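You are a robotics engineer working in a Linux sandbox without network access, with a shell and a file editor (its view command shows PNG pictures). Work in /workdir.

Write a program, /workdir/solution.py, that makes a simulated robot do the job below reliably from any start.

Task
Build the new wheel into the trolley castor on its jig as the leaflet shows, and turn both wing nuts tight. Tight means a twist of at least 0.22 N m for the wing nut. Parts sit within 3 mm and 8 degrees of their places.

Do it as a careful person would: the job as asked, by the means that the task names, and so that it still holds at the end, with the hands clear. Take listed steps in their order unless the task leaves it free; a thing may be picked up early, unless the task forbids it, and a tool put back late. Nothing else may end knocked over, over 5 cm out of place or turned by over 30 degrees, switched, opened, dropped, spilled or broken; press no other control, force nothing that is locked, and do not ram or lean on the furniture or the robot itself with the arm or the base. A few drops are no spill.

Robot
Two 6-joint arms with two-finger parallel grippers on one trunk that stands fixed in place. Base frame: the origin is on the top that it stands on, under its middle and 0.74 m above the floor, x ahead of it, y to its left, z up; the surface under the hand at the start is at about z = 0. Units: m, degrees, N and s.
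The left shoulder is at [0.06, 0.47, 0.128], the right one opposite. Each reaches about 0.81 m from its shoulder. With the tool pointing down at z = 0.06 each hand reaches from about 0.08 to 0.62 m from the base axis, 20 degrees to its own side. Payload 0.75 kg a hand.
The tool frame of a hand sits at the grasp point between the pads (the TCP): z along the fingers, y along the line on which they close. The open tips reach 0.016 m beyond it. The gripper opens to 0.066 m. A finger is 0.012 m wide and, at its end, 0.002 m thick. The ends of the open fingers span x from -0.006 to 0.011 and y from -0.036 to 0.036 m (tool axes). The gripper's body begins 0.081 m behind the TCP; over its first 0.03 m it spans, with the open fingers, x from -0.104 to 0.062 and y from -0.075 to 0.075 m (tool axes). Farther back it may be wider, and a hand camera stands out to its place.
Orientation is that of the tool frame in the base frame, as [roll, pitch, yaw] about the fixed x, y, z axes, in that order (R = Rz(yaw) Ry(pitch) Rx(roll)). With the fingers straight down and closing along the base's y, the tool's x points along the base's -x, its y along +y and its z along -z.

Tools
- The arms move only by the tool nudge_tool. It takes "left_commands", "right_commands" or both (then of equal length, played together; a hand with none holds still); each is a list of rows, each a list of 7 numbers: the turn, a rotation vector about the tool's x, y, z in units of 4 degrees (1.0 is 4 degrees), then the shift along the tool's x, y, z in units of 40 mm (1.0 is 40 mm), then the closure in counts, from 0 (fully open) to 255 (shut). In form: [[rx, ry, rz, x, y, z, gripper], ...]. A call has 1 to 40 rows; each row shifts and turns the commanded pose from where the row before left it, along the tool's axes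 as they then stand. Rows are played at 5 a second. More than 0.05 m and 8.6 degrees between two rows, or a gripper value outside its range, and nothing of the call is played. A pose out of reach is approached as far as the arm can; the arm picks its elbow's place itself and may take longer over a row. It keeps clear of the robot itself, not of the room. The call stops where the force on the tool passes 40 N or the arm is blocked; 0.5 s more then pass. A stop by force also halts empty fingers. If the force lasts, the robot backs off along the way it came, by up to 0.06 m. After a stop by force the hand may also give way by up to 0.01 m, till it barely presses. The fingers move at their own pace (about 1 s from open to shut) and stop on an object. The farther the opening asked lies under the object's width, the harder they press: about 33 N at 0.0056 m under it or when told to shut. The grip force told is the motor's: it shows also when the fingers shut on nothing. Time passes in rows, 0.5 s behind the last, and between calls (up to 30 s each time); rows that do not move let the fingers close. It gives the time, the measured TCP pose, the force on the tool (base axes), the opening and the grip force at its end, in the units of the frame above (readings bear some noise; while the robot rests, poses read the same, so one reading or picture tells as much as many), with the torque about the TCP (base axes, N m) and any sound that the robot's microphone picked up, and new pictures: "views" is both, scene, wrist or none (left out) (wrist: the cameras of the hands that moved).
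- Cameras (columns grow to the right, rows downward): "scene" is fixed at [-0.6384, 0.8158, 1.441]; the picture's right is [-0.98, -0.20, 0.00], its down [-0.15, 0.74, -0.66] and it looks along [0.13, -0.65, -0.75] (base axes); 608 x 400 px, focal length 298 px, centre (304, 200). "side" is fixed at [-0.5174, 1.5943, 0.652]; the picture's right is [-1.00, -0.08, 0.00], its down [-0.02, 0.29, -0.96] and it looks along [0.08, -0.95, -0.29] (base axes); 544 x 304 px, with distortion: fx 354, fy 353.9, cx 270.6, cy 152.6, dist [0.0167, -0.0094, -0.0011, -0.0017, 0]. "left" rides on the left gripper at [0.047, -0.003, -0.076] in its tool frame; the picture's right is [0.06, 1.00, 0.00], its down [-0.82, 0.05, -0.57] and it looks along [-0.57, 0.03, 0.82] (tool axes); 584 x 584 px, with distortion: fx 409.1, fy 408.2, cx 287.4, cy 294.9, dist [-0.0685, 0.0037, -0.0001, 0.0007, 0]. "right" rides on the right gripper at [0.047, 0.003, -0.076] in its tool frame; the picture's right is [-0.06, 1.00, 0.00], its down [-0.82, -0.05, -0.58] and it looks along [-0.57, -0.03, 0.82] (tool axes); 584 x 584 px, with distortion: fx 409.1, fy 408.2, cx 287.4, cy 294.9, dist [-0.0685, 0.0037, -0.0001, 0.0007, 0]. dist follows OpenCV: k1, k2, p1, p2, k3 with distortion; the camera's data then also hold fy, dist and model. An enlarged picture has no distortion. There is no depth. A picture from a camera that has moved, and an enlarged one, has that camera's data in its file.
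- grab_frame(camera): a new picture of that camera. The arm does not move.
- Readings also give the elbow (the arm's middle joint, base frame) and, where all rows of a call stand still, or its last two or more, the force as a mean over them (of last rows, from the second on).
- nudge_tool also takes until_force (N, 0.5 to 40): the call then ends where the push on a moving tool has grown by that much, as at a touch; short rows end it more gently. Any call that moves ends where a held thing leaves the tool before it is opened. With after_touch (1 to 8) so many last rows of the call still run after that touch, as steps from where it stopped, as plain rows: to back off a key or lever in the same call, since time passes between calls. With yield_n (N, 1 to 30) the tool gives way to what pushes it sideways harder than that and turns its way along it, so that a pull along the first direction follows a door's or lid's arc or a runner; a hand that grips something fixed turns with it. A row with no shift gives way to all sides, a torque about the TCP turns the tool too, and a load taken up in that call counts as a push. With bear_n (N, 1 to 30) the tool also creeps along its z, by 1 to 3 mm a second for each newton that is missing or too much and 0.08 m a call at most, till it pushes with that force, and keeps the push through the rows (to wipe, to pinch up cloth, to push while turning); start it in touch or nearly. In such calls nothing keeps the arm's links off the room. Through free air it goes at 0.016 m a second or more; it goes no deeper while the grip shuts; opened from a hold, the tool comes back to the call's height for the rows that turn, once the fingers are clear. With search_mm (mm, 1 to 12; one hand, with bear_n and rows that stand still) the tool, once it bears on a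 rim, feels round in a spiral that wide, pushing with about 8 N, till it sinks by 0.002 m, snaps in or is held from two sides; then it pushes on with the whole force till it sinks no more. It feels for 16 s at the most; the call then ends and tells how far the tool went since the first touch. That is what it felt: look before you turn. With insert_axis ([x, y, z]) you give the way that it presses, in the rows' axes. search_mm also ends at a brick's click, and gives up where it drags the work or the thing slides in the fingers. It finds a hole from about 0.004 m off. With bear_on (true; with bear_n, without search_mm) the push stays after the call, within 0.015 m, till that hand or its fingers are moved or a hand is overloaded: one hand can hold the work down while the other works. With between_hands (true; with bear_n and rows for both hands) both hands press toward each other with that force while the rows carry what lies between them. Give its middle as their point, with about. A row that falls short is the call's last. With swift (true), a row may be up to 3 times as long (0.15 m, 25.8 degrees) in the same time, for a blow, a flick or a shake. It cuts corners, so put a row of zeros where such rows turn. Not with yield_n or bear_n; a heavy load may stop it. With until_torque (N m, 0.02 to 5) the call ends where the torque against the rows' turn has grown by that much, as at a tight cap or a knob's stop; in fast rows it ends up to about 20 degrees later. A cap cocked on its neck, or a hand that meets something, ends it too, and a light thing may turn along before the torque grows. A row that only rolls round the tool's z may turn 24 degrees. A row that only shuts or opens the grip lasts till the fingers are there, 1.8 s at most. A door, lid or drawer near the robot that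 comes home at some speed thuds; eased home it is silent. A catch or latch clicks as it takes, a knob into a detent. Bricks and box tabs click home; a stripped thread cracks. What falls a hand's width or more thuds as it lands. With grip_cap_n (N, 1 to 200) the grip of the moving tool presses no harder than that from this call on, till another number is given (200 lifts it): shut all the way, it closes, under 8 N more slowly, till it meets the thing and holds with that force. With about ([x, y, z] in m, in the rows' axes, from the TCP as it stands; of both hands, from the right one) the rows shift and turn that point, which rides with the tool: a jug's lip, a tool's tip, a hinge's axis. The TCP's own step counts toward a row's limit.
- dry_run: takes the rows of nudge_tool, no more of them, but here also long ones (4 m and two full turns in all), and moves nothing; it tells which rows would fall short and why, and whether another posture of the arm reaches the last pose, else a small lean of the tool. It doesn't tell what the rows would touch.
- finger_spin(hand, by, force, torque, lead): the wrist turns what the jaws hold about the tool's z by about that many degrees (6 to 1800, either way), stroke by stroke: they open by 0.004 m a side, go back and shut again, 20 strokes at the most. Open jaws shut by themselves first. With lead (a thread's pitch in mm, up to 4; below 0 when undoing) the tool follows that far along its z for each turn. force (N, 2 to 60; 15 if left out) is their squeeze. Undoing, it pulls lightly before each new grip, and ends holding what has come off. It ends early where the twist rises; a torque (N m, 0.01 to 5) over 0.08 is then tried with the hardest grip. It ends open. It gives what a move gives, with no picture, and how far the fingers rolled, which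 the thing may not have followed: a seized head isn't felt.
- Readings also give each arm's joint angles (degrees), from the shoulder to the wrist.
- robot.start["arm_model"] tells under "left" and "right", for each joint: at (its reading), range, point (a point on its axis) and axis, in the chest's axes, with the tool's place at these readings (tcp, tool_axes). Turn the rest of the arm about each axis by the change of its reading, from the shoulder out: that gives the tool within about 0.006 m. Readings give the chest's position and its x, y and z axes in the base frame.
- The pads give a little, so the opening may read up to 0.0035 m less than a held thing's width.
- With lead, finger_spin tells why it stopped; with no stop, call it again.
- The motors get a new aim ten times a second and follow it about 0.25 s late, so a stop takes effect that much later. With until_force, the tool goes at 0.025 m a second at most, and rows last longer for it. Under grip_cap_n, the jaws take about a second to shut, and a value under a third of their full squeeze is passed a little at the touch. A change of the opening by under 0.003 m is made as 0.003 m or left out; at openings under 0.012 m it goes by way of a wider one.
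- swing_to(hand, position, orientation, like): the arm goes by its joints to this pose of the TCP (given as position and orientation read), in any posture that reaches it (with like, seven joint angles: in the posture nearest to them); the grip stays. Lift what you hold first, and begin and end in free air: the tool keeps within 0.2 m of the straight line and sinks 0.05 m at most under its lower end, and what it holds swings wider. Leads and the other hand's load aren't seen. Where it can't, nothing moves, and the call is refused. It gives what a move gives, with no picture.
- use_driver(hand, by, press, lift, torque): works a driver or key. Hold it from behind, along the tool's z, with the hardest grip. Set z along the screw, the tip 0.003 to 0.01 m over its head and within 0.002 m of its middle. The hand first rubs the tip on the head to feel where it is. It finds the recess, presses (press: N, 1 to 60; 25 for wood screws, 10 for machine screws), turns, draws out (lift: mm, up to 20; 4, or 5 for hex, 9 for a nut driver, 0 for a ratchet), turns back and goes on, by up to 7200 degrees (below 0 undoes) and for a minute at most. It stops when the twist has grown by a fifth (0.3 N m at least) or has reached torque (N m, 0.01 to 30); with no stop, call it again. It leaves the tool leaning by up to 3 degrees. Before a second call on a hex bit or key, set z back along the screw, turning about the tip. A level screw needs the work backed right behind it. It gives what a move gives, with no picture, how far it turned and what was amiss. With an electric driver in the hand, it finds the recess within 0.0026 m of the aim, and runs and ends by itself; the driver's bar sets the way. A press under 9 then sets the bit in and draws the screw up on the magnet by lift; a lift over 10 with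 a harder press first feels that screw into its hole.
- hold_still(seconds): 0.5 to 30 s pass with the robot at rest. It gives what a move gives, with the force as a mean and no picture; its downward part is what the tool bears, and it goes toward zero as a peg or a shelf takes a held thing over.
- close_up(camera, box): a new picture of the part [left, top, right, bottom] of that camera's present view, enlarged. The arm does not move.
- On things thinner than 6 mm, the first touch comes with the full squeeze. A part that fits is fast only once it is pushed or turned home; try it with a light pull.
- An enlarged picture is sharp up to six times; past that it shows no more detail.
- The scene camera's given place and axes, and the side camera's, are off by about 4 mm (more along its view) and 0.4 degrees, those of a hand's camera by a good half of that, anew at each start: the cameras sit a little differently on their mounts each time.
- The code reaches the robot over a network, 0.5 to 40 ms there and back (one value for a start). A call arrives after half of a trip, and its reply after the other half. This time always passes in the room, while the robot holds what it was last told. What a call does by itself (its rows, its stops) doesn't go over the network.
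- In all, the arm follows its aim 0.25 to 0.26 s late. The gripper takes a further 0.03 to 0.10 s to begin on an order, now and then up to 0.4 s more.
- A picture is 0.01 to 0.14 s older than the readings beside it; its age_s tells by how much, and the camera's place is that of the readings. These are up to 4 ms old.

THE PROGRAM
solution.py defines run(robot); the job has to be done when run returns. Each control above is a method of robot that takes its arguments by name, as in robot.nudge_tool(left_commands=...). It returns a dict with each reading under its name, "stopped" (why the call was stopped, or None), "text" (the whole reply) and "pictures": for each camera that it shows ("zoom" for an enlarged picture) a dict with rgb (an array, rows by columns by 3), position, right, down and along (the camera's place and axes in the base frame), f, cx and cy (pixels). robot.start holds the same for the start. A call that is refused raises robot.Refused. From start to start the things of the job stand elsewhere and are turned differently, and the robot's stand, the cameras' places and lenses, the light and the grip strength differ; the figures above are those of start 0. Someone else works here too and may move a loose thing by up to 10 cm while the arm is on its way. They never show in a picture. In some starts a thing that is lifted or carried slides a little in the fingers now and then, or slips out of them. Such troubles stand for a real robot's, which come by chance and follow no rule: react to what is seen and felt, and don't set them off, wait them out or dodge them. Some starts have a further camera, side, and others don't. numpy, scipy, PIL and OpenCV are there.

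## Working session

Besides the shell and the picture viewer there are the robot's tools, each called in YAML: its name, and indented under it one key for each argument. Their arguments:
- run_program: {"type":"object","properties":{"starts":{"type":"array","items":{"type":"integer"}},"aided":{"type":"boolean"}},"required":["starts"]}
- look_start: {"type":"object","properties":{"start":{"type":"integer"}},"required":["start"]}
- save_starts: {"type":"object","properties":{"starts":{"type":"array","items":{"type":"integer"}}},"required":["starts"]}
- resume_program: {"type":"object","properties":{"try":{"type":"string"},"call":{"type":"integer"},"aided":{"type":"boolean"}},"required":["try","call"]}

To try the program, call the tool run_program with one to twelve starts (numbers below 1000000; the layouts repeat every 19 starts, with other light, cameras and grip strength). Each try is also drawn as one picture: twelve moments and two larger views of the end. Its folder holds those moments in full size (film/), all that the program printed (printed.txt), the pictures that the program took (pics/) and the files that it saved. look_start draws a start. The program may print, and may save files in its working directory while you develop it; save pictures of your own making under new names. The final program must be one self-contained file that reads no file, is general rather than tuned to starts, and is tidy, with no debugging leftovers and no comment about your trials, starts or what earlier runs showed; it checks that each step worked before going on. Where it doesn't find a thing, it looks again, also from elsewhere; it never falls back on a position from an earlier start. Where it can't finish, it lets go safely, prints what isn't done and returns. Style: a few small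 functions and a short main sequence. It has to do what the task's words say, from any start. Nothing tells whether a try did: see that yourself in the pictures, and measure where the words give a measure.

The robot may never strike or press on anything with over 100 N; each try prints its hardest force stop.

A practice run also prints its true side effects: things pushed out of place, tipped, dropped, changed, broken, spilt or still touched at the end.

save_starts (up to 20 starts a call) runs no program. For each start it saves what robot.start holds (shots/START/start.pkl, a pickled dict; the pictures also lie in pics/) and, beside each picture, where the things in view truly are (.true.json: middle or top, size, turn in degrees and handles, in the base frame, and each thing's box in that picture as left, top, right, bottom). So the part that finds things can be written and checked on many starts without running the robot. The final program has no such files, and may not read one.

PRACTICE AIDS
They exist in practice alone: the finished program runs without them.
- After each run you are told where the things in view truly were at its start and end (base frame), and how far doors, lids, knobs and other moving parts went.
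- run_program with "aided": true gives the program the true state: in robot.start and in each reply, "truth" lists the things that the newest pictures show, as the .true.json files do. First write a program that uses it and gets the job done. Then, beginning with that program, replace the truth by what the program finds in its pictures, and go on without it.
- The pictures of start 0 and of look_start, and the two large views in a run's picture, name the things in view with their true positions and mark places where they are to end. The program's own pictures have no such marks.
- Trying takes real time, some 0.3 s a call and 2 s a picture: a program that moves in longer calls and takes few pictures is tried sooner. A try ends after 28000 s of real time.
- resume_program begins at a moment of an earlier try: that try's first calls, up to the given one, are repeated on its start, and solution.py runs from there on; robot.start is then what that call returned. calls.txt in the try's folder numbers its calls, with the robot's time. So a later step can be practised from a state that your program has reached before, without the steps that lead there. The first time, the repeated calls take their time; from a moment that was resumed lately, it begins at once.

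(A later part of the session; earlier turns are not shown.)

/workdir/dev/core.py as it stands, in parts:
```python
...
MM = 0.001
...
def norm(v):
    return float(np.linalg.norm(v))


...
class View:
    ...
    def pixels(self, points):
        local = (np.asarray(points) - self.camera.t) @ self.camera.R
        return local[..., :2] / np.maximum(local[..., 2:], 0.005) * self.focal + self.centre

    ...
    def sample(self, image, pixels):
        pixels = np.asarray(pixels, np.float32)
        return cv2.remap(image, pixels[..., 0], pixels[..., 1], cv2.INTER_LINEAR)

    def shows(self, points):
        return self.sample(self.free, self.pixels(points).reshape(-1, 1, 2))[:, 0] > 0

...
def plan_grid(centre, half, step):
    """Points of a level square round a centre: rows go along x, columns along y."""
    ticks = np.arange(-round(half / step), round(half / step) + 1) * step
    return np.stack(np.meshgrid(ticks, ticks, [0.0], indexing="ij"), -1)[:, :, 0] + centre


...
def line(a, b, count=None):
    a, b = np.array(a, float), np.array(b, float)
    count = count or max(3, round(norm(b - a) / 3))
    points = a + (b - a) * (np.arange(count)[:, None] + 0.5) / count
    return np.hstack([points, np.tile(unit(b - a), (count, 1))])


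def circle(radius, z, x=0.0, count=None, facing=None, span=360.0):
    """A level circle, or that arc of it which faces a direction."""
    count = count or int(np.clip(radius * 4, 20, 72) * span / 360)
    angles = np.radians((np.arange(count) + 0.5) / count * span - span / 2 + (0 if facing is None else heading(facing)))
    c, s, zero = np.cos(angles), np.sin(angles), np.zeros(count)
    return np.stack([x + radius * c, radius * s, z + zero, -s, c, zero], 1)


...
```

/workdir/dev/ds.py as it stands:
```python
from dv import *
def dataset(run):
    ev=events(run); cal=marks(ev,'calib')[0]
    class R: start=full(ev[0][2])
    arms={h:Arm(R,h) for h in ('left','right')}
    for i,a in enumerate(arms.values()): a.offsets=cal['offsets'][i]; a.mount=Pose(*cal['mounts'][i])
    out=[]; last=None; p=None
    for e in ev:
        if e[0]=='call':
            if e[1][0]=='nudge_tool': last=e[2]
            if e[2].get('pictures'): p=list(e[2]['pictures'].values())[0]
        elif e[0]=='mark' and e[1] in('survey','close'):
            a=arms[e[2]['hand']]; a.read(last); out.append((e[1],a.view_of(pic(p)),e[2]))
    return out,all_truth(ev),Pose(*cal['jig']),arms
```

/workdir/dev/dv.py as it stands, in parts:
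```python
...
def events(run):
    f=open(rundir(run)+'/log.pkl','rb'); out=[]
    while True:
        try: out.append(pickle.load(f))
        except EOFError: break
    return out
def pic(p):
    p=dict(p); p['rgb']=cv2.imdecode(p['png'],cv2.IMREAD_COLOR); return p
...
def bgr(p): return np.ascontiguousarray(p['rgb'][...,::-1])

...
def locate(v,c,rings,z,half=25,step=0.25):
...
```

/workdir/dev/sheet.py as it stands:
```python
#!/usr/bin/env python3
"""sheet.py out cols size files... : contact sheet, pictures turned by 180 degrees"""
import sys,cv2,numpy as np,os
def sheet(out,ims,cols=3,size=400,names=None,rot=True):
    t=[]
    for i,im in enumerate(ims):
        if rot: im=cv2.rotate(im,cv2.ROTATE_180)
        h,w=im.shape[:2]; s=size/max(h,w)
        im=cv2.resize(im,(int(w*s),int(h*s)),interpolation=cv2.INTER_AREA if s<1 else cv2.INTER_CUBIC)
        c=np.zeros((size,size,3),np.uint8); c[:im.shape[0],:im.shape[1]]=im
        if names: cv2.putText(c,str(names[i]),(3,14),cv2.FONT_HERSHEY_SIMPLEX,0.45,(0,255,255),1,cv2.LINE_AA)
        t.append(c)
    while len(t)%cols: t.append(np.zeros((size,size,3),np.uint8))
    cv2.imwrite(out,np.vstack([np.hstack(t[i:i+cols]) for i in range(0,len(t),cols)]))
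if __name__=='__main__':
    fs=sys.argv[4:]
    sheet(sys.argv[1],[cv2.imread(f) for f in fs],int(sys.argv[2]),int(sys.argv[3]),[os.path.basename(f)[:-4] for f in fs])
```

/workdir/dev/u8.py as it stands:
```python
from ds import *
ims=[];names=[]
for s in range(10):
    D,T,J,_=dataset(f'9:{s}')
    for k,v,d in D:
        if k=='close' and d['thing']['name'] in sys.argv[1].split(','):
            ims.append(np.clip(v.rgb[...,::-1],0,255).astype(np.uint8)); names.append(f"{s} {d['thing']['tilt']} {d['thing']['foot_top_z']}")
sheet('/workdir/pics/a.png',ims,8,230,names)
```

View /workdir/pics/a.png

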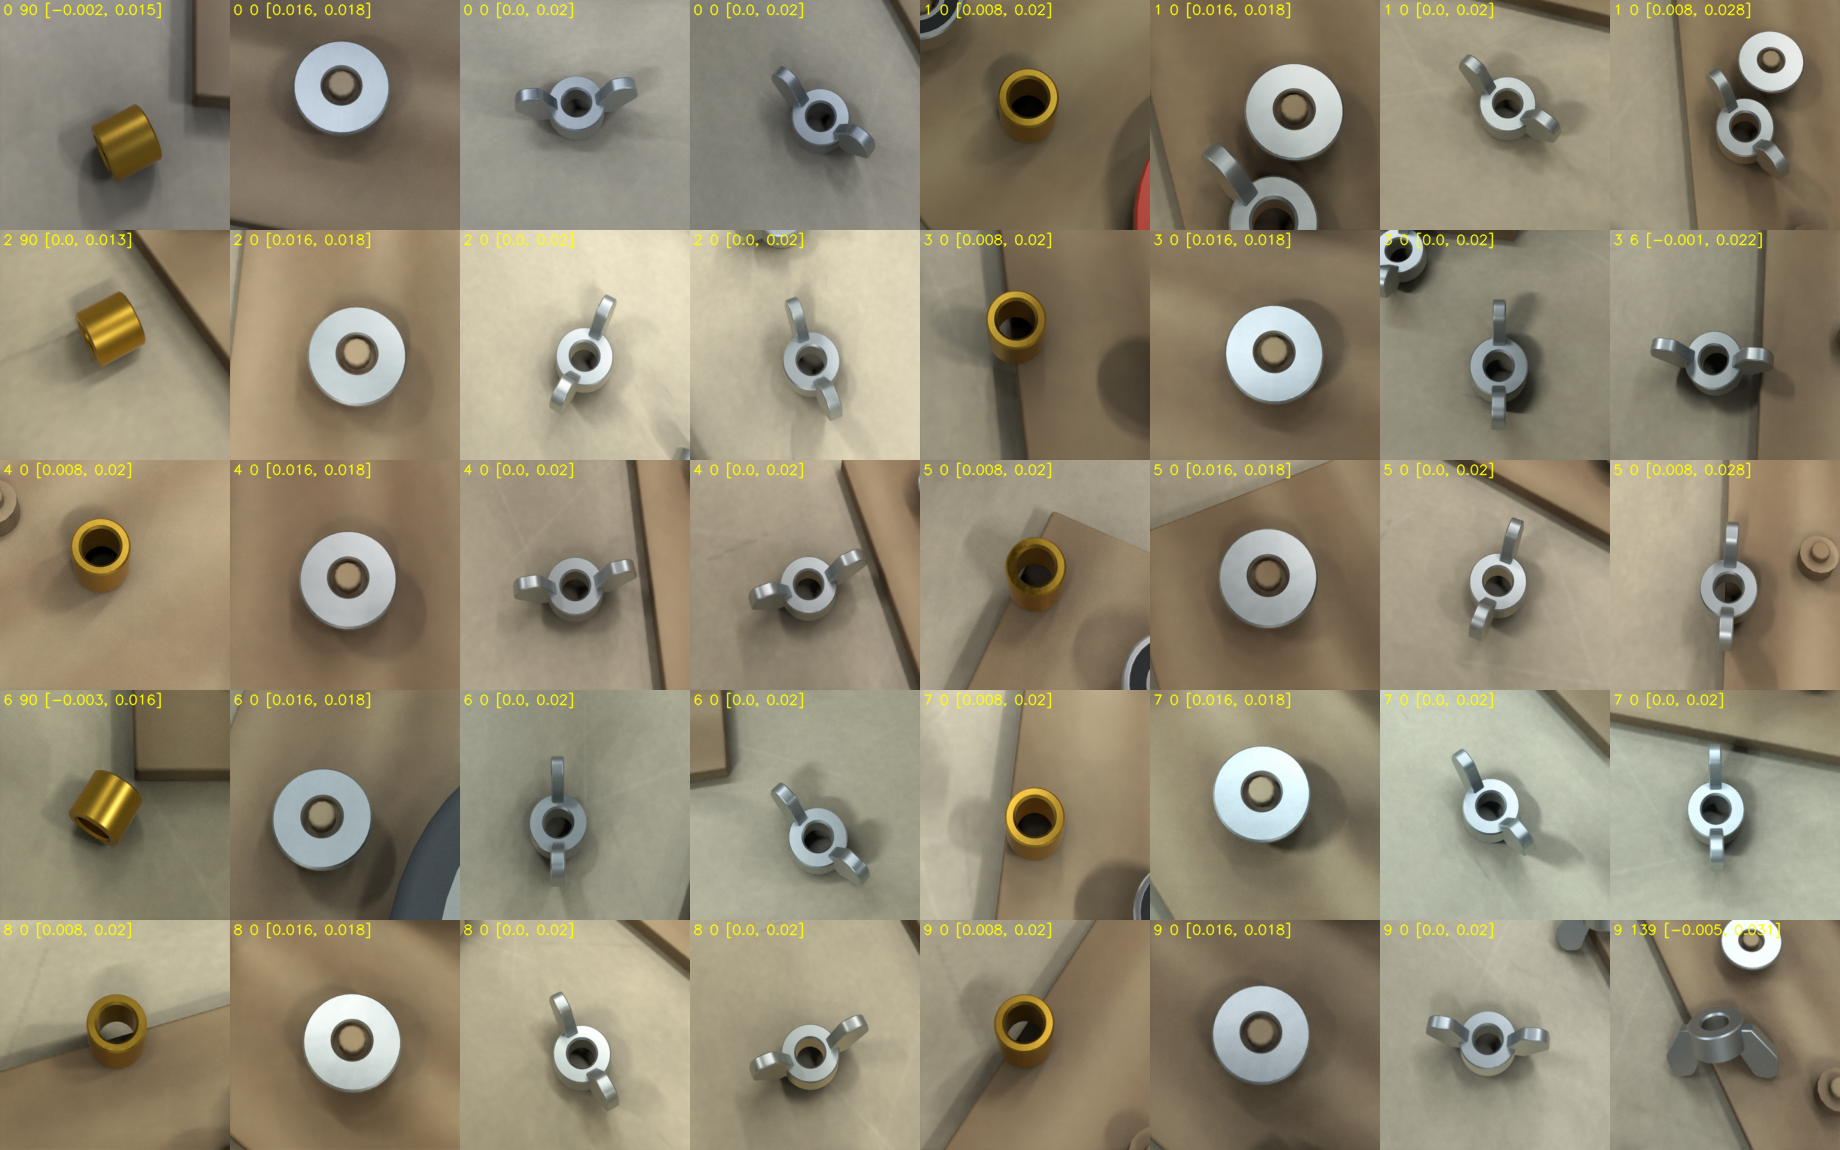

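run_program:
  starts: [10,11,12,13,14,15,16,17,18]
  aided: true

```text
start 10: the program ran to its end; ended at 163 s after 91 calls; force stops 0; side effects: none; picture: runs/010_start10/film.png
truly, at the start (base frame, m): castor fork middle [0.237, -0.085, 0.041], turned -177.0 degrees; thread guard middle [0.198, 0.283, 0.019], turned 97.0 degrees; thread guard middle [0.208, 0.193, 0.019], turned 97.0 degrees; ball bearing middle [0.3, 0.184, 0.02], turned 97.0 degrees; new trolley wheel middle [0.315, -0.216, 0.027], turned 94.0 degrees; fork side plate middle [0.319, -0.336, 0.026], turned 4.0 degrees; flat washer middle [0.226, -0.237, 0.017], turned 94.0 degrees; castor leaflet middle [0.502, 0.032, 0.133], turned -86.0 degrees; wheel board middle [0.289, -0.273, 0.01], turned -86.0 degrees; hub parts board middle [0.248, 0.243, 0.01], turned -83.0 degrees
truly, at the end (base frame, m): castor fork middle [0.237, -0.085, 0.041], turned -177.0 degrees; thread guard middle [0.198, 0.283, 0.019], turned 97.0 degrees; thread guard middle [0.208, 0.193, 0.019], turned 97.0 degrees; ball bearing middle [0.3, 0.184, 0.02], turned 97.0 degrees; brass spacer middle [0.324, 0.252, 0.014], turned -148.0 degrees; new trolley wheel middle [0.315, -0.216, 0.027], turned 94.0 degrees; fork side plate middle [0.319, -0.336, 0.026], turned 4.0 degrees; flat washer middle [0.223, -0.182, 0.017], turned 94.0 degrees; flat washer middle [0.226, -0.237, 0.017], turned 94.0 degrees; wing nut middle [0.172, -0.353, 0.007], turned -92.0 degrees; wing nut middle [0.128, -0.224, 0.01], turned -30.0 degrees; wheel board middle [0.289, -0.273, 0.01], turned -86.0 degrees; hub parts board middle [0.248, 0.243, 0.01], turned -83.0 degrees
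jig [242.3 -82.4   0. ] -176.9 [array([ 1.5,  0.1,  0. , -4.1, -1.7, -2.1]), array([ 1. ,  1. , -1.2, -2.1, -1.2,  0.1])]

start 11: the program ran to its end; ended at 164 s after 90 calls; force stops 0; side effects: none; picture: runs/010_start11/film.png
truly, at the start (base frame, m): castor fork middle [0.212, 0.023, 0.041], turned 1.0 degrees; thread guard middle [0.201, 0.361, 0.019], turned 85.0 degrees; thread guard middle [0.193, 0.271, 0.019], turned 85.0 degrees; ball bearing middle [0.293, 0.372, 0.02], turned 85.0 degrees; ball bearing middle [0.28, 0.243, 0.02], turned 85.0 degrees; brass spacer middle [0.267, 0.341, 0.014], turned 120.0 degrees; new trolley wheel middle [0.218, -0.168, 0.026], turned 126.0 degrees; fork side plate middle [0.216, -0.274, 0.026], turned -5.0 degrees; flat washer middle [0.147, -0.106, 0.017], turned 85.0 degrees; flat washer middle [0.142, -0.161, 0.017], turned 85.0 degrees; wing nut middle [0.044, -0.242, 0.01], turned 108.0 degrees; castor leaflet middle [0.453, 0.058, 0.133], turned -94.0 degrees; hub parts board middle [0.242, 0.312, 0.01], turned -95.0 degrees; wheel board middle [0.197, -0.207, 0.01], turned -95.0 degrees
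truly, at the end (base frame, m): castor fork middle [0.212, 0.023, 0.041], turned 1.0 degrees; thread guard middle [0.201, 0.361, 0.019], turned 85.0 degrees; thread guard middle [0.193, 0.271, 0.019], turned 85.0 degrees; ball bearing middle [0.293, 0.372, 0.02], turned 85.0 degrees; ball bearing middle [0.28, 0.243, 0.02], turned 85.0 degrees; brass spacer middle [0.267, 0.341, 0.014], turned 120.0 degrees; new trolley wheel middle [0.218, -0.168, 0.026], turned 126.0 degrees; fork side plate middle [0.216, -0.274, 0.026], turned -5.0 degrees; flat washer middle [0.147, -0.106, 0.017], turned 85.0 degrees; flat washer middle [0.142, -0.161, 0.017], turned 85.0 degrees; wing nut middle [0.103, -0.13, 0.01], turned -102.0 degrees; wing nut middle [0.044, -0.242, 0.01], turned 108.0 degrees; hub parts board middle [0.242, 0.312, 0.01], turned -95.0 degrees; wheel board middle [0.197, -0.207, 0.01], turned -95.0 degrees; castor leaflet middle [0.453, 0.058, 0.133], turned -94.0 degrees
jig [212.1  20.3   0. ] 0.7 [array([ 1.1,  0.2, -0.4, -0.9, -1.5, -1.8]), array([-0.4, -0.2,  0.2, -1.2,  1.9, -0.8])]

start 12: the program ran to its end; ended at 154 s after 87 calls; force stops 0; side effects: none; picture: runs/010_start12/film.png
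truly, at the start (base frame, m): castor fork middle [0.238, 0.106, 0.041], turned -170.0 degrees; thread guard middle [0.252, 0.352, 0.019], turned 87.0 degrees; thread guard middle [0.248, 0.263, 0.019], turned 87.0 degrees; ball bearing middle [0.343, 0.368, 0.02], turned 87.0 degrees; ball bearing middle [0.337, 0.238, 0.02], turned 87.0 degrees; brass spacer middle [0.308, 0.387, 0.014], turned -10.0 degrees; new trolley wheel middle [0.293, -0.171, 0.026], turned -157.0 degrees; fork side plate middle [0.3, -0.286, 0.026], turned -2.0 degrees; castor leaflet middle [0.51, 0.0, 0.133], turned -95.0 degrees; wheel board middle [0.277, -0.22, 0.01], turned -92.0 degrees; hub parts board middle [0.295, 0.305, 0.01], turned -93.0 degrees
truly, at the end (base frame, m): castor fork middle [0.238, 0.106, 0.041], turned -170.0 degrees; thread guard middle [0.252, 0.352, 0.019], turned 87.0 degrees; thread guard middle [0.248, 0.263, 0.019], turned 87.0 degrees; ball bearing middle [0.343, 0.368, 0.02], turned 87.0 degrees; ball bearing middle [0.337, 0.238, 0.02], turned 87.0 degrees; brass spacer middle [0.308, 0.387, 0.014], turned -10.0 degrees; new trolley wheel middle [0.293, -0.171, 0.026], turned -157.0 degrees; fork side plate middle [0.3, -0.286, 0.026], turned -2.0 degrees; flat washer middle [0.22, -0.123, 0.017], turned 88.0 degrees; flat washer middle [0.218, -0.178, 0.017], turned 88.0 degrees; wing nut middle [0.177, -0.24, 0.01], turned -114.0 degrees; wing nut middle [0.137, -0.326, 0.01], turned 67.0 degrees; hub parts board middle [0.295, 0.305, 0.01], turned -93.0 degrees; wheel board middle [0.277, -0.22, 0.01], turned -92.0 degrees
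jig [246.4 106.8   0. ] -169.9 [array([-1.4, -0.2,  0.1,  2.4, -1.3, -1.5]), array([-1.9, -0.2,  0. ,  4. , -0.6,  0.3])]

start 13: the program ran to its end; ended at 162 s after 90 calls; force stops 0; side effects: none; picture: runs/010_start13/film.png
truly, at the start (base frame, m): castor fork middle [0.224, -0.002, 0.041], turned -22.0 degrees; thread guard middle [0.217, 0.308, 0.019], turned 88.0 degrees; thread guard middle [0.214, 0.218, 0.019], turned 88.0 degrees; ball bearing middle [0.307, 0.325, 0.02], turned 88.0 degrees; ball bearing middle [0.303, 0.195, 0.02], turned 88.0 degrees; brass spacer middle [0.356, 0.299, 0.007], turned 87.0 degrees; new trolley wheel middle [0.297, -0.191, 0.027], turned 91.0 degrees; fork side plate middle [0.293, -0.311, 0.026], turned 1.0 degrees; castor leaflet middle [0.478, 0.062, 0.133], turned -92.0 degrees; wheel board middle [0.267, -0.247, 0.01], turned -89.0 degrees; hub parts board middle [0.26, 0.262, 0.01], turned -92.0 degrees
truly, at the end (base frame, m): castor fork middle [0.224, -0.002, 0.041], turned -22.0 degrees; thread guard middle [0.217, 0.308, 0.019], turned 88.0 degrees; thread guard middle [0.214, 0.218, 0.019], turned 88.0 degrees; ball bearing middle [0.303, 0.195, 0.02], turned 88.0 degrees; brass spacer middle [0.356, 0.299, 0.007], turned 87.0 degrees; new trolley wheel middle [0.297, -0.191, 0.027], turned 91.0 degrees; fork side plate middle [0.293, -0.311, 0.026], turned 1.0 degrees; flat washer middle [0.207, -0.152, 0.017], turned 91.0 degrees; flat washer middle [0.207, -0.207, 0.017], turned 91.0 degrees; wing nut middle [0.123, -0.345, 0.01], turned -11.0 degrees; wing nut middle [0.185, -0.175, 0.018], turned 44.0 degrees; hub parts board middle [0.26, 0.262, 0.01],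 turned -92.0 degrees; wheel board middle [0.267, -0.247, 0.01], turned -89.0 degrees; castor leaflet middle [0.478, 0.062, 0.133], turned -92.0 degrees
jig [218.9   1.3   0. ] -22.9 [array([ 2.3,  0.7, -0.2, -6.1,  0.1,  0.2]), array([ 0.8,  1. , -1.6, -1.3,  2.3,  5. ])]

start 14: the program ran to its end; ended at 134 s after 82 calls; force stops 0; side effects: none; picture: runs/010_start14/film.png
truly, at the start (base frame, m): castor fork middle [0.276, -0.023, 0.041], turned -153.0 degrees; thread guard middle [0.283, 0.301, 0.019], turned 84.0 degrees; thread guard middle [0.273, 0.211, 0.019], turned 84.0 degrees; ball bearing middle [0.375, 0.31, 0.02], turned 84.0 degrees; ball bearing middle [0.36, 0.181, 0.02], turned 84.0 degrees; brass spacer middle [0.326, 0.18, 0.014], turned -83.0 degrees; new trolley wheel middle [0.306, -0.215, 0.027], turned 84.0 degrees; fork side plate middle [0.287, -0.334, 0.026], turned -6.0 degrees; wing nut middle [0.159, -0.231, 0.01], turned -175.0 degrees; wing nut middle [0.134, -0.328, 0.01], turned 130.0 degrees; castor leaflet middle [0.516, -0.017, 0.133], turned -98.0 degrees; wheel board middle [0.27, -0.267, 0.01], turned -96.0 degrees; hub parts board middle [0.323, 0.251, 0.01], turned -96.0 degrees
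truly, at the end (base frame, m): castor fork middle [0.276, -0.023, 0.041], turned -153.0 degrees; thread guard middle [0.283, 0.301, 0.019], turned 84.0 degrees; thread guard middle [0.273, 0.211, 0.019], turned 84.0 degrees; ball bearing middle [0.375, 0.31, 0.02], turned 84.0 degrees; ball bearing middle [0.36, 0.181, 0.02], turned 84.0 degrees; brass spacer middle [0.326, 0.18, 0.014], turned -83.0 degrees; new trolley wheel middle [0.306, -0.215, 0.027], turned 84.0 degrees; fork side plate middle [0.287, -0.334, 0.026], turned -6.0 degrees; flat washer middle [0.221, -0.165, 0.017], turned 84.0 degrees; flat washer middle [0.215, -0.22, 0.017], turned 84.0 degrees; wing nut middle [0.159, -0.231, 0.01], turned -175.0 degrees; wing nut middle [0.134, -0.328, 0.01], turned 130.0 degrees; wheel board middle [0.27, -0.267, 0.01], turned -96.0 degrees; hub parts board middle [0.323, 0.251, 0.01], turned -96.0 degrees; small bathroom cleaner bottle middle [0.337, 0.445, -0.229], turned 174.0 degrees
jig [276.2 -19.7   0. ] -152.8 [array([ 0., -0.,  0., -0.,  0.,  0.]), array([-0. ,  0.3, -0.5,  1.2, -0.5,  5. ])]

start 15: the program ran to its end; ended at 168 s after 90 calls; force stops 0; side effects: none; picture: runs/010_start15/film.png
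truly, at the start (base frame, m): castor fork middle [0.276, 0.016, 0.041], turned -59.0 degrees; thread guard middle [0.274, 0.316, 0.019], turned 85.0 degrees; thread guard middle [0.265, 0.227, 0.019], turned 85.0 degrees; ball bearing middle [0.365, 0.328, 0.02], turned 85.0 degrees; ball bearing middle [0.353, 0.198, 0.02], turned 85.0 degrees; brass spacer middle [0.326, 0.342, 0.014], turned -74.0 degrees; new trolley wheel middle [0.302, -0.196, 0.027], turned 84.0 degrees; fork side plate middle [0.286, -0.315, 0.026], turned -6.0 degrees; wing nut middle [0.111, -0.307, 0.01], turned 77.0 degrees; wing nut middle [0.189, -0.154, 0.018], turned 154.0 degrees; castor leaflet middle [0.511, -0.029, 0.133], turned -97.0 degrees; hub parts board middle [0.314, 0.267, 0.01], turned -95.0 degrees; wheel board middle [0.267, -0.248, 0.01], turned -96.0 degrees
truly, at the end (base frame, m): castor fork middle [0.276, 0.016, 0.041], turned -59.0 degrees; thread guard middle [0.274, 0.316, 0.019], turned 85.0 degrees; thread guard middle [0.265, 0.227, 0.019], turned 85.0 degrees; ball bearing middle [0.365, 0.328, 0.02], turned 85.0 degrees; ball bearing middle [0.353, 0.198, 0.02], turned 85.0 degrees; brass spacer middle [0.326, 0.342, 0.014], turned -74.0 degrees; new trolley wheel middle [0.302, -0.196, 0.027], turned 84.0 degrees; fork side plate middle [0.286, -0.315, 0.026], turned -6.0 degrees; flat washer middle [0.217, -0.147, 0.017], turned 84.0 degrees; flat washer middle [0.211, -0.202, 0.017], turned 84.0 degrees; wing nut middle [0.111, -0.307, 0.01], turned 77.0 degrees; wing nut middle [0.189, -0.154, 0.018], turned 154.0 degrees; wheel board middle [0.267, -0.248, 0.01], turned -96.0 degrees; hub parts board middle [0.314, 0.267, 0.01], turned -95.0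 degrees
jig [277.3  14.9   0. ] -59.9 [array([ 1.4, -0.1,  0.3, -2.3, -2.2,  4.5]), array([-0.4, -0.2,  0.6,  0.6, -0.2, -1.2])]

start 16: the program ran to its end; ended at 161 s after 90 calls; force stops 0; side effects: none; picture: runs/010_start16/film.png
truly, at the start (base frame, m): castor fork middle [0.267, -0.001, 0.041], turned -15.0 degrees; thread guard middle [0.229, 0.336, 0.019], turned 91.0 degrees; thread guard middle [0.23, 0.246, 0.019], turned 91.0 degrees; ball bearing middle [0.32, 0.227, 0.02], turned 91.0 degrees; brass spacer middle [0.378, 0.298, 0.007], turned -88.0 degrees; new trolley wheel middle [0.314, -0.173, 0.027], turned 91.0 degrees; fork side plate middle [0.31, -0.293, 0.026], turned 1.0 degrees; wheel board middle [0.284, -0.228, 0.01], turned -89.0 degrees; castor leaflet middle [0.515, 0.061, 0.133], turned -89.0 degrees; hub parts board middle [0.275, 0.292, 0.01], turned -89.0 degrees
truly, at the end (base frame, m): castor fork middle [0.267, -0.001, 0.041], turned -15.0 degrees; thread guard middle [0.229, 0.336, 0.019], turned 91.0 degrees; thread guard middle [0.23, 0.246, 0.019], turned 91.0 degrees; ball bearing middle [0.319, 0.357, 0.02], turned 91.0 degrees; ball bearing middle [0.32, 0.227, 0.02], turned 91.0 degrees; brass spacer middle [0.378, 0.298, 0.007], turned -88.0 degrees; new trolley wheel middle [0.314, -0.173, 0.027], turned 91.0 degrees; fork side plate middle [0.31, -0.293, 0.026], turned 1.0 degrees; flat washer middle [0.224, -0.134, 0.017], turned 91.0 degrees; flat washer middle [0.224, -0.189, 0.017], turned 91.0 degrees; wing nut middle [0.172, -0.224, 0.01], turned 170.0 degrees; wing nut middle [0.152, -0.351, 0.01], turned 117.0 degrees; hub parts board middle [0.275, 0.292, 0.01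], turned -89.0 degrees; wheel board middle [0.284, -0.228, 0.01], turned -89.0 degrees
jig [274.1  -4.1   0. ] -15.7 [array([-0.1, -0.2,  0. ,  1.5, -3.2,  1.8]), array([-1.3, -0.2,  0.3,  1.2, -0.4, -0.7])]

start 17: the program ran to its end; ended at 172 s after 90 calls; force stops 0; side effects: none; picture: runs/010_start17/film.png
truly, at the start (base frame, m): castor fork middle [0.152, 0.046, 0.041], turned 83.0 degrees; thread guard middle [0.171, 0.324, 0.019], turned 91.0 degrees; thread guard middle [0.172, 0.234, 0.019], turned 91.0 degrees; ball bearing middle [0.261, 0.345, 0.02], turned 91.0 degrees; ball bearing middle [0.262, 0.215, 0.02], turned 91.0 degrees; brass spacer middle [0.312, 0.294, 0.007], turned -92.0 degrees; new trolley wheel middle [0.256, -0.185, 0.027], turned 91.0 degrees; fork side plate middle [0.252, -0.305, 0.026], turned 1.0 degrees; castor leaflet middle [0.458, 0.022, 0.133], turned -89.0 degrees; hub parts board middle [0.216, 0.28, 0.01], turned -89.0 degrees; wheel board middle [0.227, -0.24, 0.01], turned -89.0 degrees
truly, at the end (base frame, m): castor fork middle [0.152, 0.046, 0.041], turned 83.0 degrees; thread guard middle [0.171, 0.324, 0.019], turned 91.0 degrees; thread guard middle [0.172, 0.234, 0.019], turned 91.0 degrees; ball bearing middle [0.261, 0.345, 0.02], turned 91.0 degrees; ball bearing middle [0.262, 0.215, 0.02], turned 91.0 degrees; new trolley wheel middle [0.256, -0.185, 0.027], turned 91.0 degrees; fork side plate middle [0.252, -0.305, 0.026], turned 1.0 degrees; flat washer middle [0.166, -0.146, 0.017], turned 91.0 degrees; flat washer middle [0.166, -0.201, 0.017], turned 91.0 degrees; wing nut middle [0.112, -0.311, 0.007], turned -85.0 degrees; wing nut middle [0.095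, -0.207, 0.01], turned -153.0 degrees; hub parts board middle [0.216, 0.28, 0.01], turned -89.0 degrees; wheel board middle [0.227, -0.24, 0.01], turned -89.0 degrees; castor leaflet middle [0.458, 0.022, 0.133], turned -89.0 degrees
jig [144.1  46.8   0. ] 82.7 [array([ 0.8, -0.2, -0.1, -2.5,  2. , -4.3]), array([-0.2, -1.3,  0.9,  1.3,  0.9,  3.1])]

start 18: the program ran to its end; ended at 163 s after 90 calls; force stops 0; side effects: none; picture: runs/010_start18/film.png
truly, at the start (base frame, m): castor fork middle [0.252, 0.021, 0.041], turned 29.0 degrees; thread guard middle [0.239, 0.327, 0.019], turned 96.0 degrees; thread guard middle [0.249, 0.238, 0.019], turned 96.0 degrees; ball bearing middle [0.327, 0.357, 0.02], turned 96.0 degrees; ball bearing middle [0.341, 0.227, 0.02], turned 96.0 degrees; brass spacer middle [0.321, 0.262, 0.014], turned 10.0 degrees; new trolley wheel middle [0.272, -0.192, 0.025], turned 8.0 degrees; fork side plate middle [0.295, -0.301, 0.026], turned -2.0 degrees; wing nut middle [0.17, -0.22, 0.012], turned -173.0 degrees; wing nut middle [0.124, -0.258, 0.01], turned -105.0 degrees; castor leaflet middle [0.502, 0.022, 0.133], turned -92.0 degrees; wheel board middle [0.272, -0.235, 0.01], turned -92.0 degrees; hub parts board middle [0.289, 0.287, 0.01], turned -84.0 degrees
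truly, at the end (base frame, m): castor fork middle [0.252, 0.021, 0.041], turned 29.0 degrees; thread guard middle [0.239, 0.327, 0.019], turned 96.0 degrees; thread guard middle [0.249, 0.238, 0.019], turned 96.0 degrees; ball bearing middle [0.327, 0.357, 0.02], turned 96.0 degrees; ball bearing middle [0.341, 0.227, 0.02], turned 96.0 degrees; brass spacer middle [0.321, 0.262, 0.014], turned 10.0 degrees; new trolley wheel middle [0.272, -0.192, 0.025], turned 8.0 degrees; fork side plate middle [0.295, -0.301, 0.026], turned -2.0 degrees; flat washer middle [0.215, -0.138, 0.017], turned 88.0 degrees; flat washer middle [0.213, -0.193, 0.017], turned 88.0 degrees; wing nut middle [0.17, -0.22, 0.012], turned -173.0 degrees; wing nut middle [0.124, -0.258, 0.01], turned -105.0 degrees; hub parts board middle [0.289, 0.287, 0.01], turned -84.0 degrees; wheel board middle [0.272, -0.235, 0.01], turned -92.0 degrees
jig [255.8  21.4   0. ] 29.0 [array([-1.5, -0.7,  1.1,  3.2, -0.9, -1. ]), array([-0.8, -0.3, -0.3,  1.9, -0. ,  2.1])]
```

```bash
cd /workdir
cd dev; cat >> ds.py <<'E'
def run_of(s): return f'9:{s}' if s<10 else f'10:{s}'
E
sed -i "s/for s in range(10):/for s in range(10,19):/; s/dataset(f'9:{s}')/dataset(run_of(s))/" u8.py; python3 u8.py "wing nut,brass spacer"; python3 - <<'E'
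from dv import *
ev=events('10:14'); ims=[bgr(pic(list(e[2]['pictures'].values())[0])) for e in ev if e[0]=='call' and e[2].get('pictures')]
a=cv2.imread('/workdir/pics/a.png'); sheet('/tmp/b.png',ims[:8],8,230); cv2.imwrite('/workdir/pics/a.png',np.vstack([a,cv2.imread('/tmp/b.png')]))
E
```

```text
(no output)
```

View /workdir/pics/a.png

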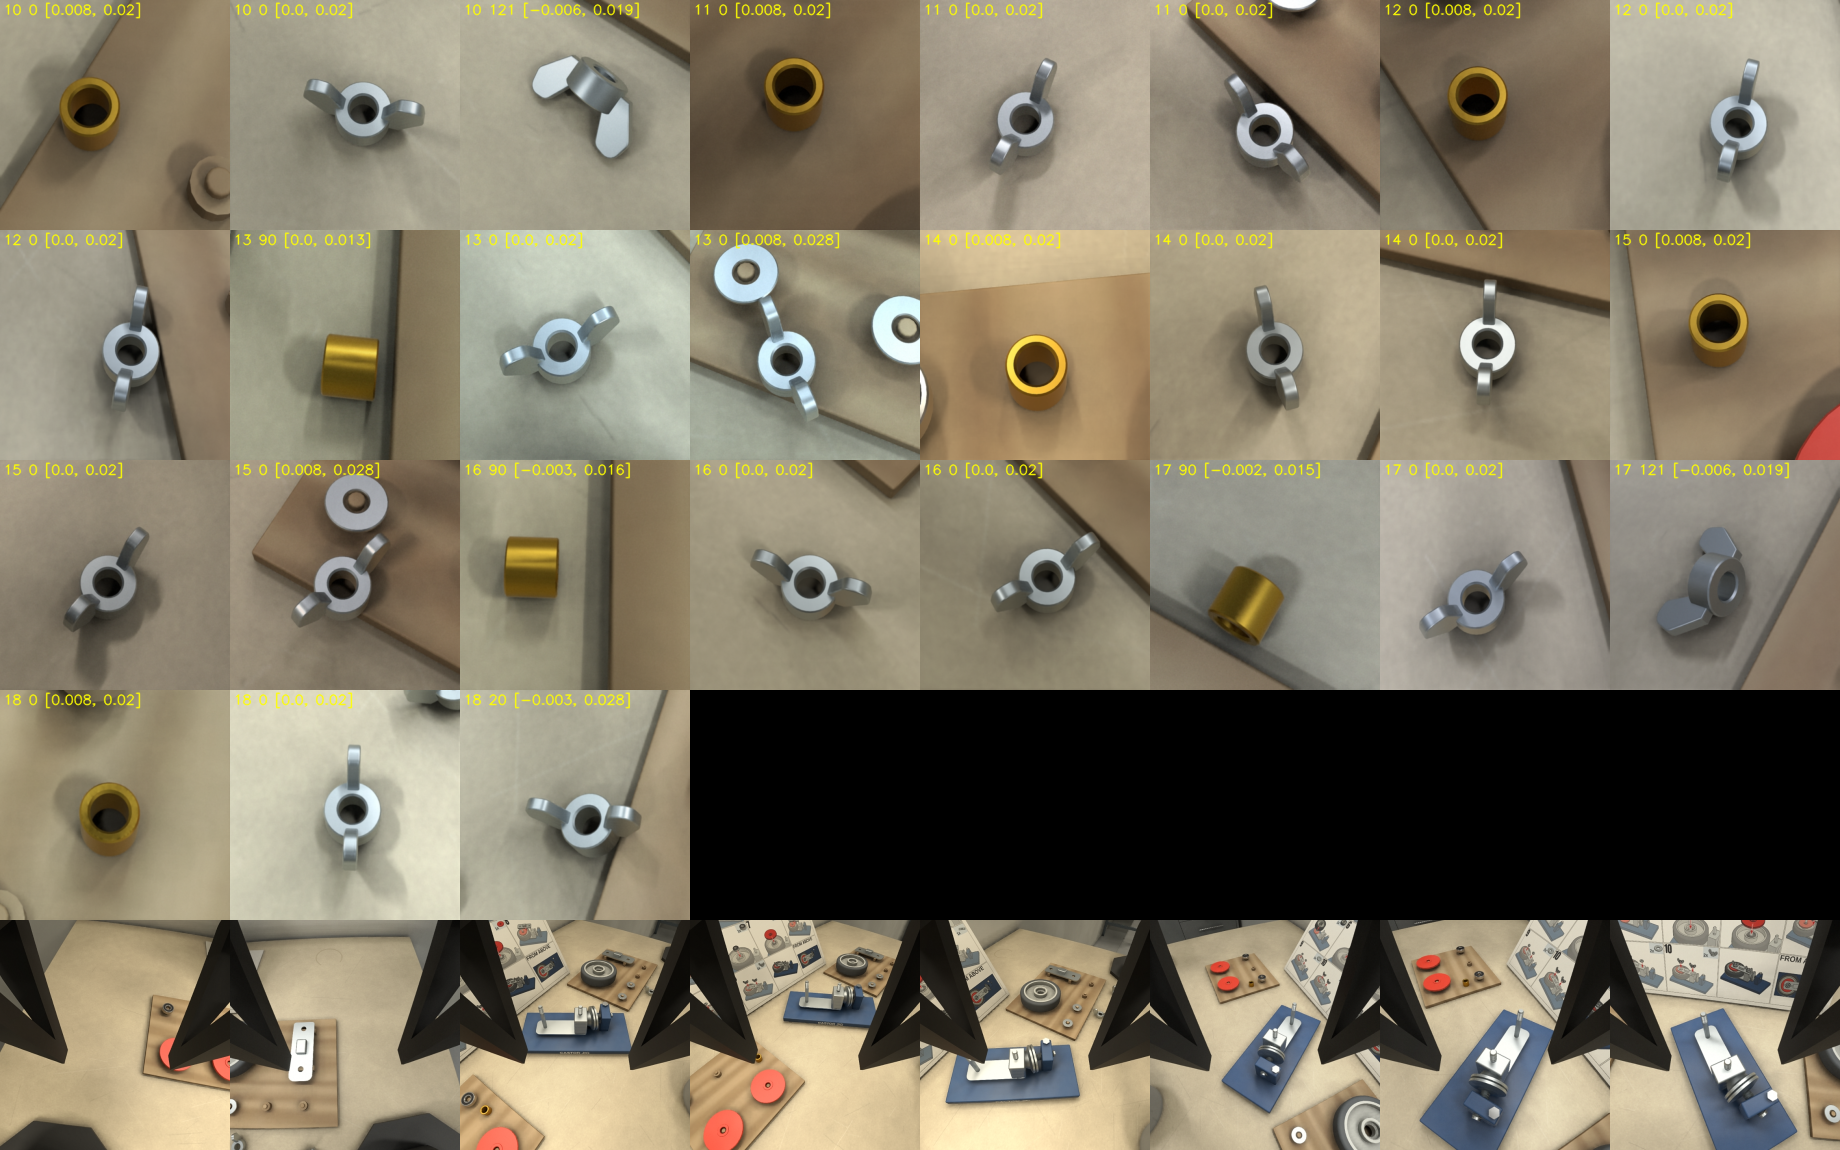

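```bash
cd /workdir/dev; cat > u9.py <<'E'
from ds import *
def chroma(c): c=np.asarray(c)+6; return np.array([np.log(c[...,0]/c[...,2]), np.log(c[...,1]/np.sqrt(c[...,0]*c[...,2]))]).T
RG={'thread guard':((28.8,4.2),5,(15,22)),'ball bearing':((9.5,6.2),7,(7.8,)),'new trolley wheel':((39,35.4),25,(37.2,)),'flat washer':((11,),2,(7.5,)),'wing nut':((8.7,4.5),9,(6.8,)),'brass spacer':((7,5),12,(6,))}
for s in range(19):
    D,T,J,_=dataset(run_of(s)); res={}
    for k,v,d in D:
        if k!='survey': continue
        h=d['hand'][0]
        g=plan_grid(np.array([0.12,0.16*(1 if h=='l' else -1),0]),0.05,0.005).reshape(-1,3); g=g[v.shows(g)]
        if len(g)>100: res.setdefault(h+'table',[]).append(np.median(v.sample(v.rgb,v.pixels(g)[:,None])[:,0],0))
        g=J(np.vstack([line((-100,y,12),(100,y,12)) for y in(-40,40)])[:,:3]*MM); g=g[v.shows(g)]
        if len(g)>30: res.setdefault(h+'jig',[]).append(np.median(v.sample(v.rgb,v.pixels(g)[:,None])[:,0],0))
        for t in T:
            if t['name'] in RG and t['tilt']<3 and (t['centre'][1]>0)==(h=='l'):
                rings,z,rs=RG[t['name']]; c=np.r_[t['centre'][:2],t['foot_top_z'][0]]
                if v.shows(c+circle(max(rings)+2,z)[:,:3]*MM).all() and norm((v.camera.t-c)[:2])<0.2:
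                    p=locate(v,c,rings,z,12,0.5); g=p(np.vstack([circle(r,z) for r in rs])[:,:3]*MM)
                    res.setdefault(h+t['name'].split()[-1][:4],[]).append(np.median(v.sample(v.rgb,v.pixels(g)[:,None])[:,0],0))
                    if t['name'] in('flat washer','ball bearing'):
                        g=p(circle(22,-8)[:,:3]*MM); res.setdefault(h+'wood',[]).append(np.median(v.sample(v.rgb,v.pixels(g)[:,None])[:,0],0))
    o=f'{s:2}'
    for h,keys in (('l',('jig','wood','spac','guar','bear')),('r',('wood','wash','nut'))):
        tb=chroma(res[h+'table']); t0=np.median(tb,0); o+=f' |{h} T{t0[0]*100:.0f},{t0[1]*100:.0f}±{np.ptp(tb[:,0])*50:.0f}'
        for k in keys:
            if h+k in res:
                c=(chroma(res[h+k])-t0)*100; o+=f' {k[:3]} {c[:,0].min():.0f}..{c[:,0].max():.0f},{np.median(c[:,1]):.0f}'
    print(o)
E
python3 u9.py
```

```text
 0 |l T8,1±0 jig -75..-66,-7 woo 17..19,1 gua 74..91,-42 bea -24..-20,-5 |r T8,3±0 woo 18..20,-1 was -26..-11,-2 nut -26..-22,-3
 1 |l T17,7±0 jig -75..-74,-6 woo 16..19,1 spa 59..80,19 gua 72..87,-41 bea -24..-23,-4 |r T22,6±0 woo 17..20,0 was -25..-21,-5 nut -25..-21,-3
 2 |l T22,5±1 jig -61..-61,-7 woo 16..19,0 gua 58..62,-33 bea -21..-17,-5 |r T19,5±0 woo 16..17,-0 was -23..-18,-5 nut -23..-23,-3
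 3 |l T18,5±0 jig -79..-71,-7 woo 16..18,-0 spa 60..67,19 gua 75..81,-43 bea -27..-24,-5 |r T15,5±0 woo 17..20,-1 was -23..-21,-4 nut -25..-25,-3
 4 |l T17,5±1 jig -70..-64,-7 woo 16..19,0 spa 37..59,20 gua 56..86,-34 bea -24..-22,-5 |r T22,4±0 woo 17..19,0 was -24..-17,-4 nut -24..-23,-3
 5 |l T19,3±5 jig -75..-65,-6 woo 16..18,1 spa 40..68,20 gua 64..87,-37 bea -25..-20,-4 |r T20,4±0 woo 18..19,0 was -24..-17,-4 nut -25..-22,-3
 6 |l T-50,2±24 jig 2..8,-1 woo 89..90,7 gua 141..158,-34 bea 49..52,3 |r T13,6±0 woo 16..19,-0 was -24..-13,-3 nut -24..-22,-3
 7 |l T16,5±1 jig -79..-74,-6 woo 17..17,0 spa 59..59,18 gua 63..85,-37 bea -23..-21,-5 |r T7,7±1 woo 16..17,-0 was -19..-12,-5 nut -23..-19,-3
 8 |l T20,6±1 jig -73..-64,-7 woo 15..20,1 spa 57..57,18 gua 59..87,-35 bea -23..-22,-5 |r T23,6±0 woo 16..21,0 was -23..-22,-6 nut -24..-22,-3
 9 |l T19,5±0 jig -68..-63,-7 woo 16..19,0 spa 44..60,19 gua 66..88,-37 bea -21..-20,-5 |r T14,5±1 woo 17..19,0 was -24..-14,-4 nut -23..-23,-3
10 |l T17,5±0 jig -80..-74,-6 woo 17..19,1 spa 65..67,22 gua 68..87,-38 bea -23..-20,-4 |r T15,5±1 woo 18..19,0 was -24..-16,-4 nut -24..-23,-3
11 |l T21,4±0 jig -74..-69,-6 woo 15..20,0 spa 64..66,20 gua 67..87,-39 bea -23..-21,-5 |r T34,2±1 woo 2..4,-0 was -41..-40,-2 nut -40..-40,-2
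12 |l T15,3±0 jig -72..-63,-7 woo 18..21,0 spa 69..77,22 gua 75..86,-42 bea -25..-23,-5 |r T12,4±0 woo 18..19,-0 was -25..-12,-3 nut -24..-20,-3
13 |l T15,7±1 jig -63..-62,-6 woo 17..20,1 gua 76..89,-41 bea -26..-21,-4 |r T4,6±0 woo 19..20,0 was -11..-4,-3 nut -23..-15,-1
14 |l T34,7±0 jig -71..-49,-7 woo 16..17,1 spa 33..58,19 gua 61..70,-36 bea -19..-17,-4 |r T25,5±0 woo 15..19,0 was -25..-25,-5 nut -25..-24,-3
15 |l T15,4±0 jig -79..-74,-7 woo 18..19,0 spa 56..66,19 gua 82..86,-43 bea -27..-25,-6 |r T22,3±0 woo 18..20,-1 was -24..-22,-3 nut -24..-24,-3
16 |l T18,6±0 jig -73..-69,-6 woo 18..21,1 gua 75..88,-41 bea -25..-23,-5 |r T21,5±0 woo 18..20,1 was -25..-24,-5 nut -25..-23,-3
17 |l T9,-4±3 jig -69..-67,0 woo 13..14,7 gua 68..83,-32 bea -29..-22,2 |r T10,1±7 woo 18..19,0 was -26..-19,-2 nut -24..-23,-2
18 |l T11,6±0 jig -71..-70,-6 woo 15..18,1 spa 45..71,20 gua 69..87,-39 bea -23..-19,-4 |r T13,5±0 woo 16..19,-0 was -23..-13,-5 nut -23..-23,-3
```

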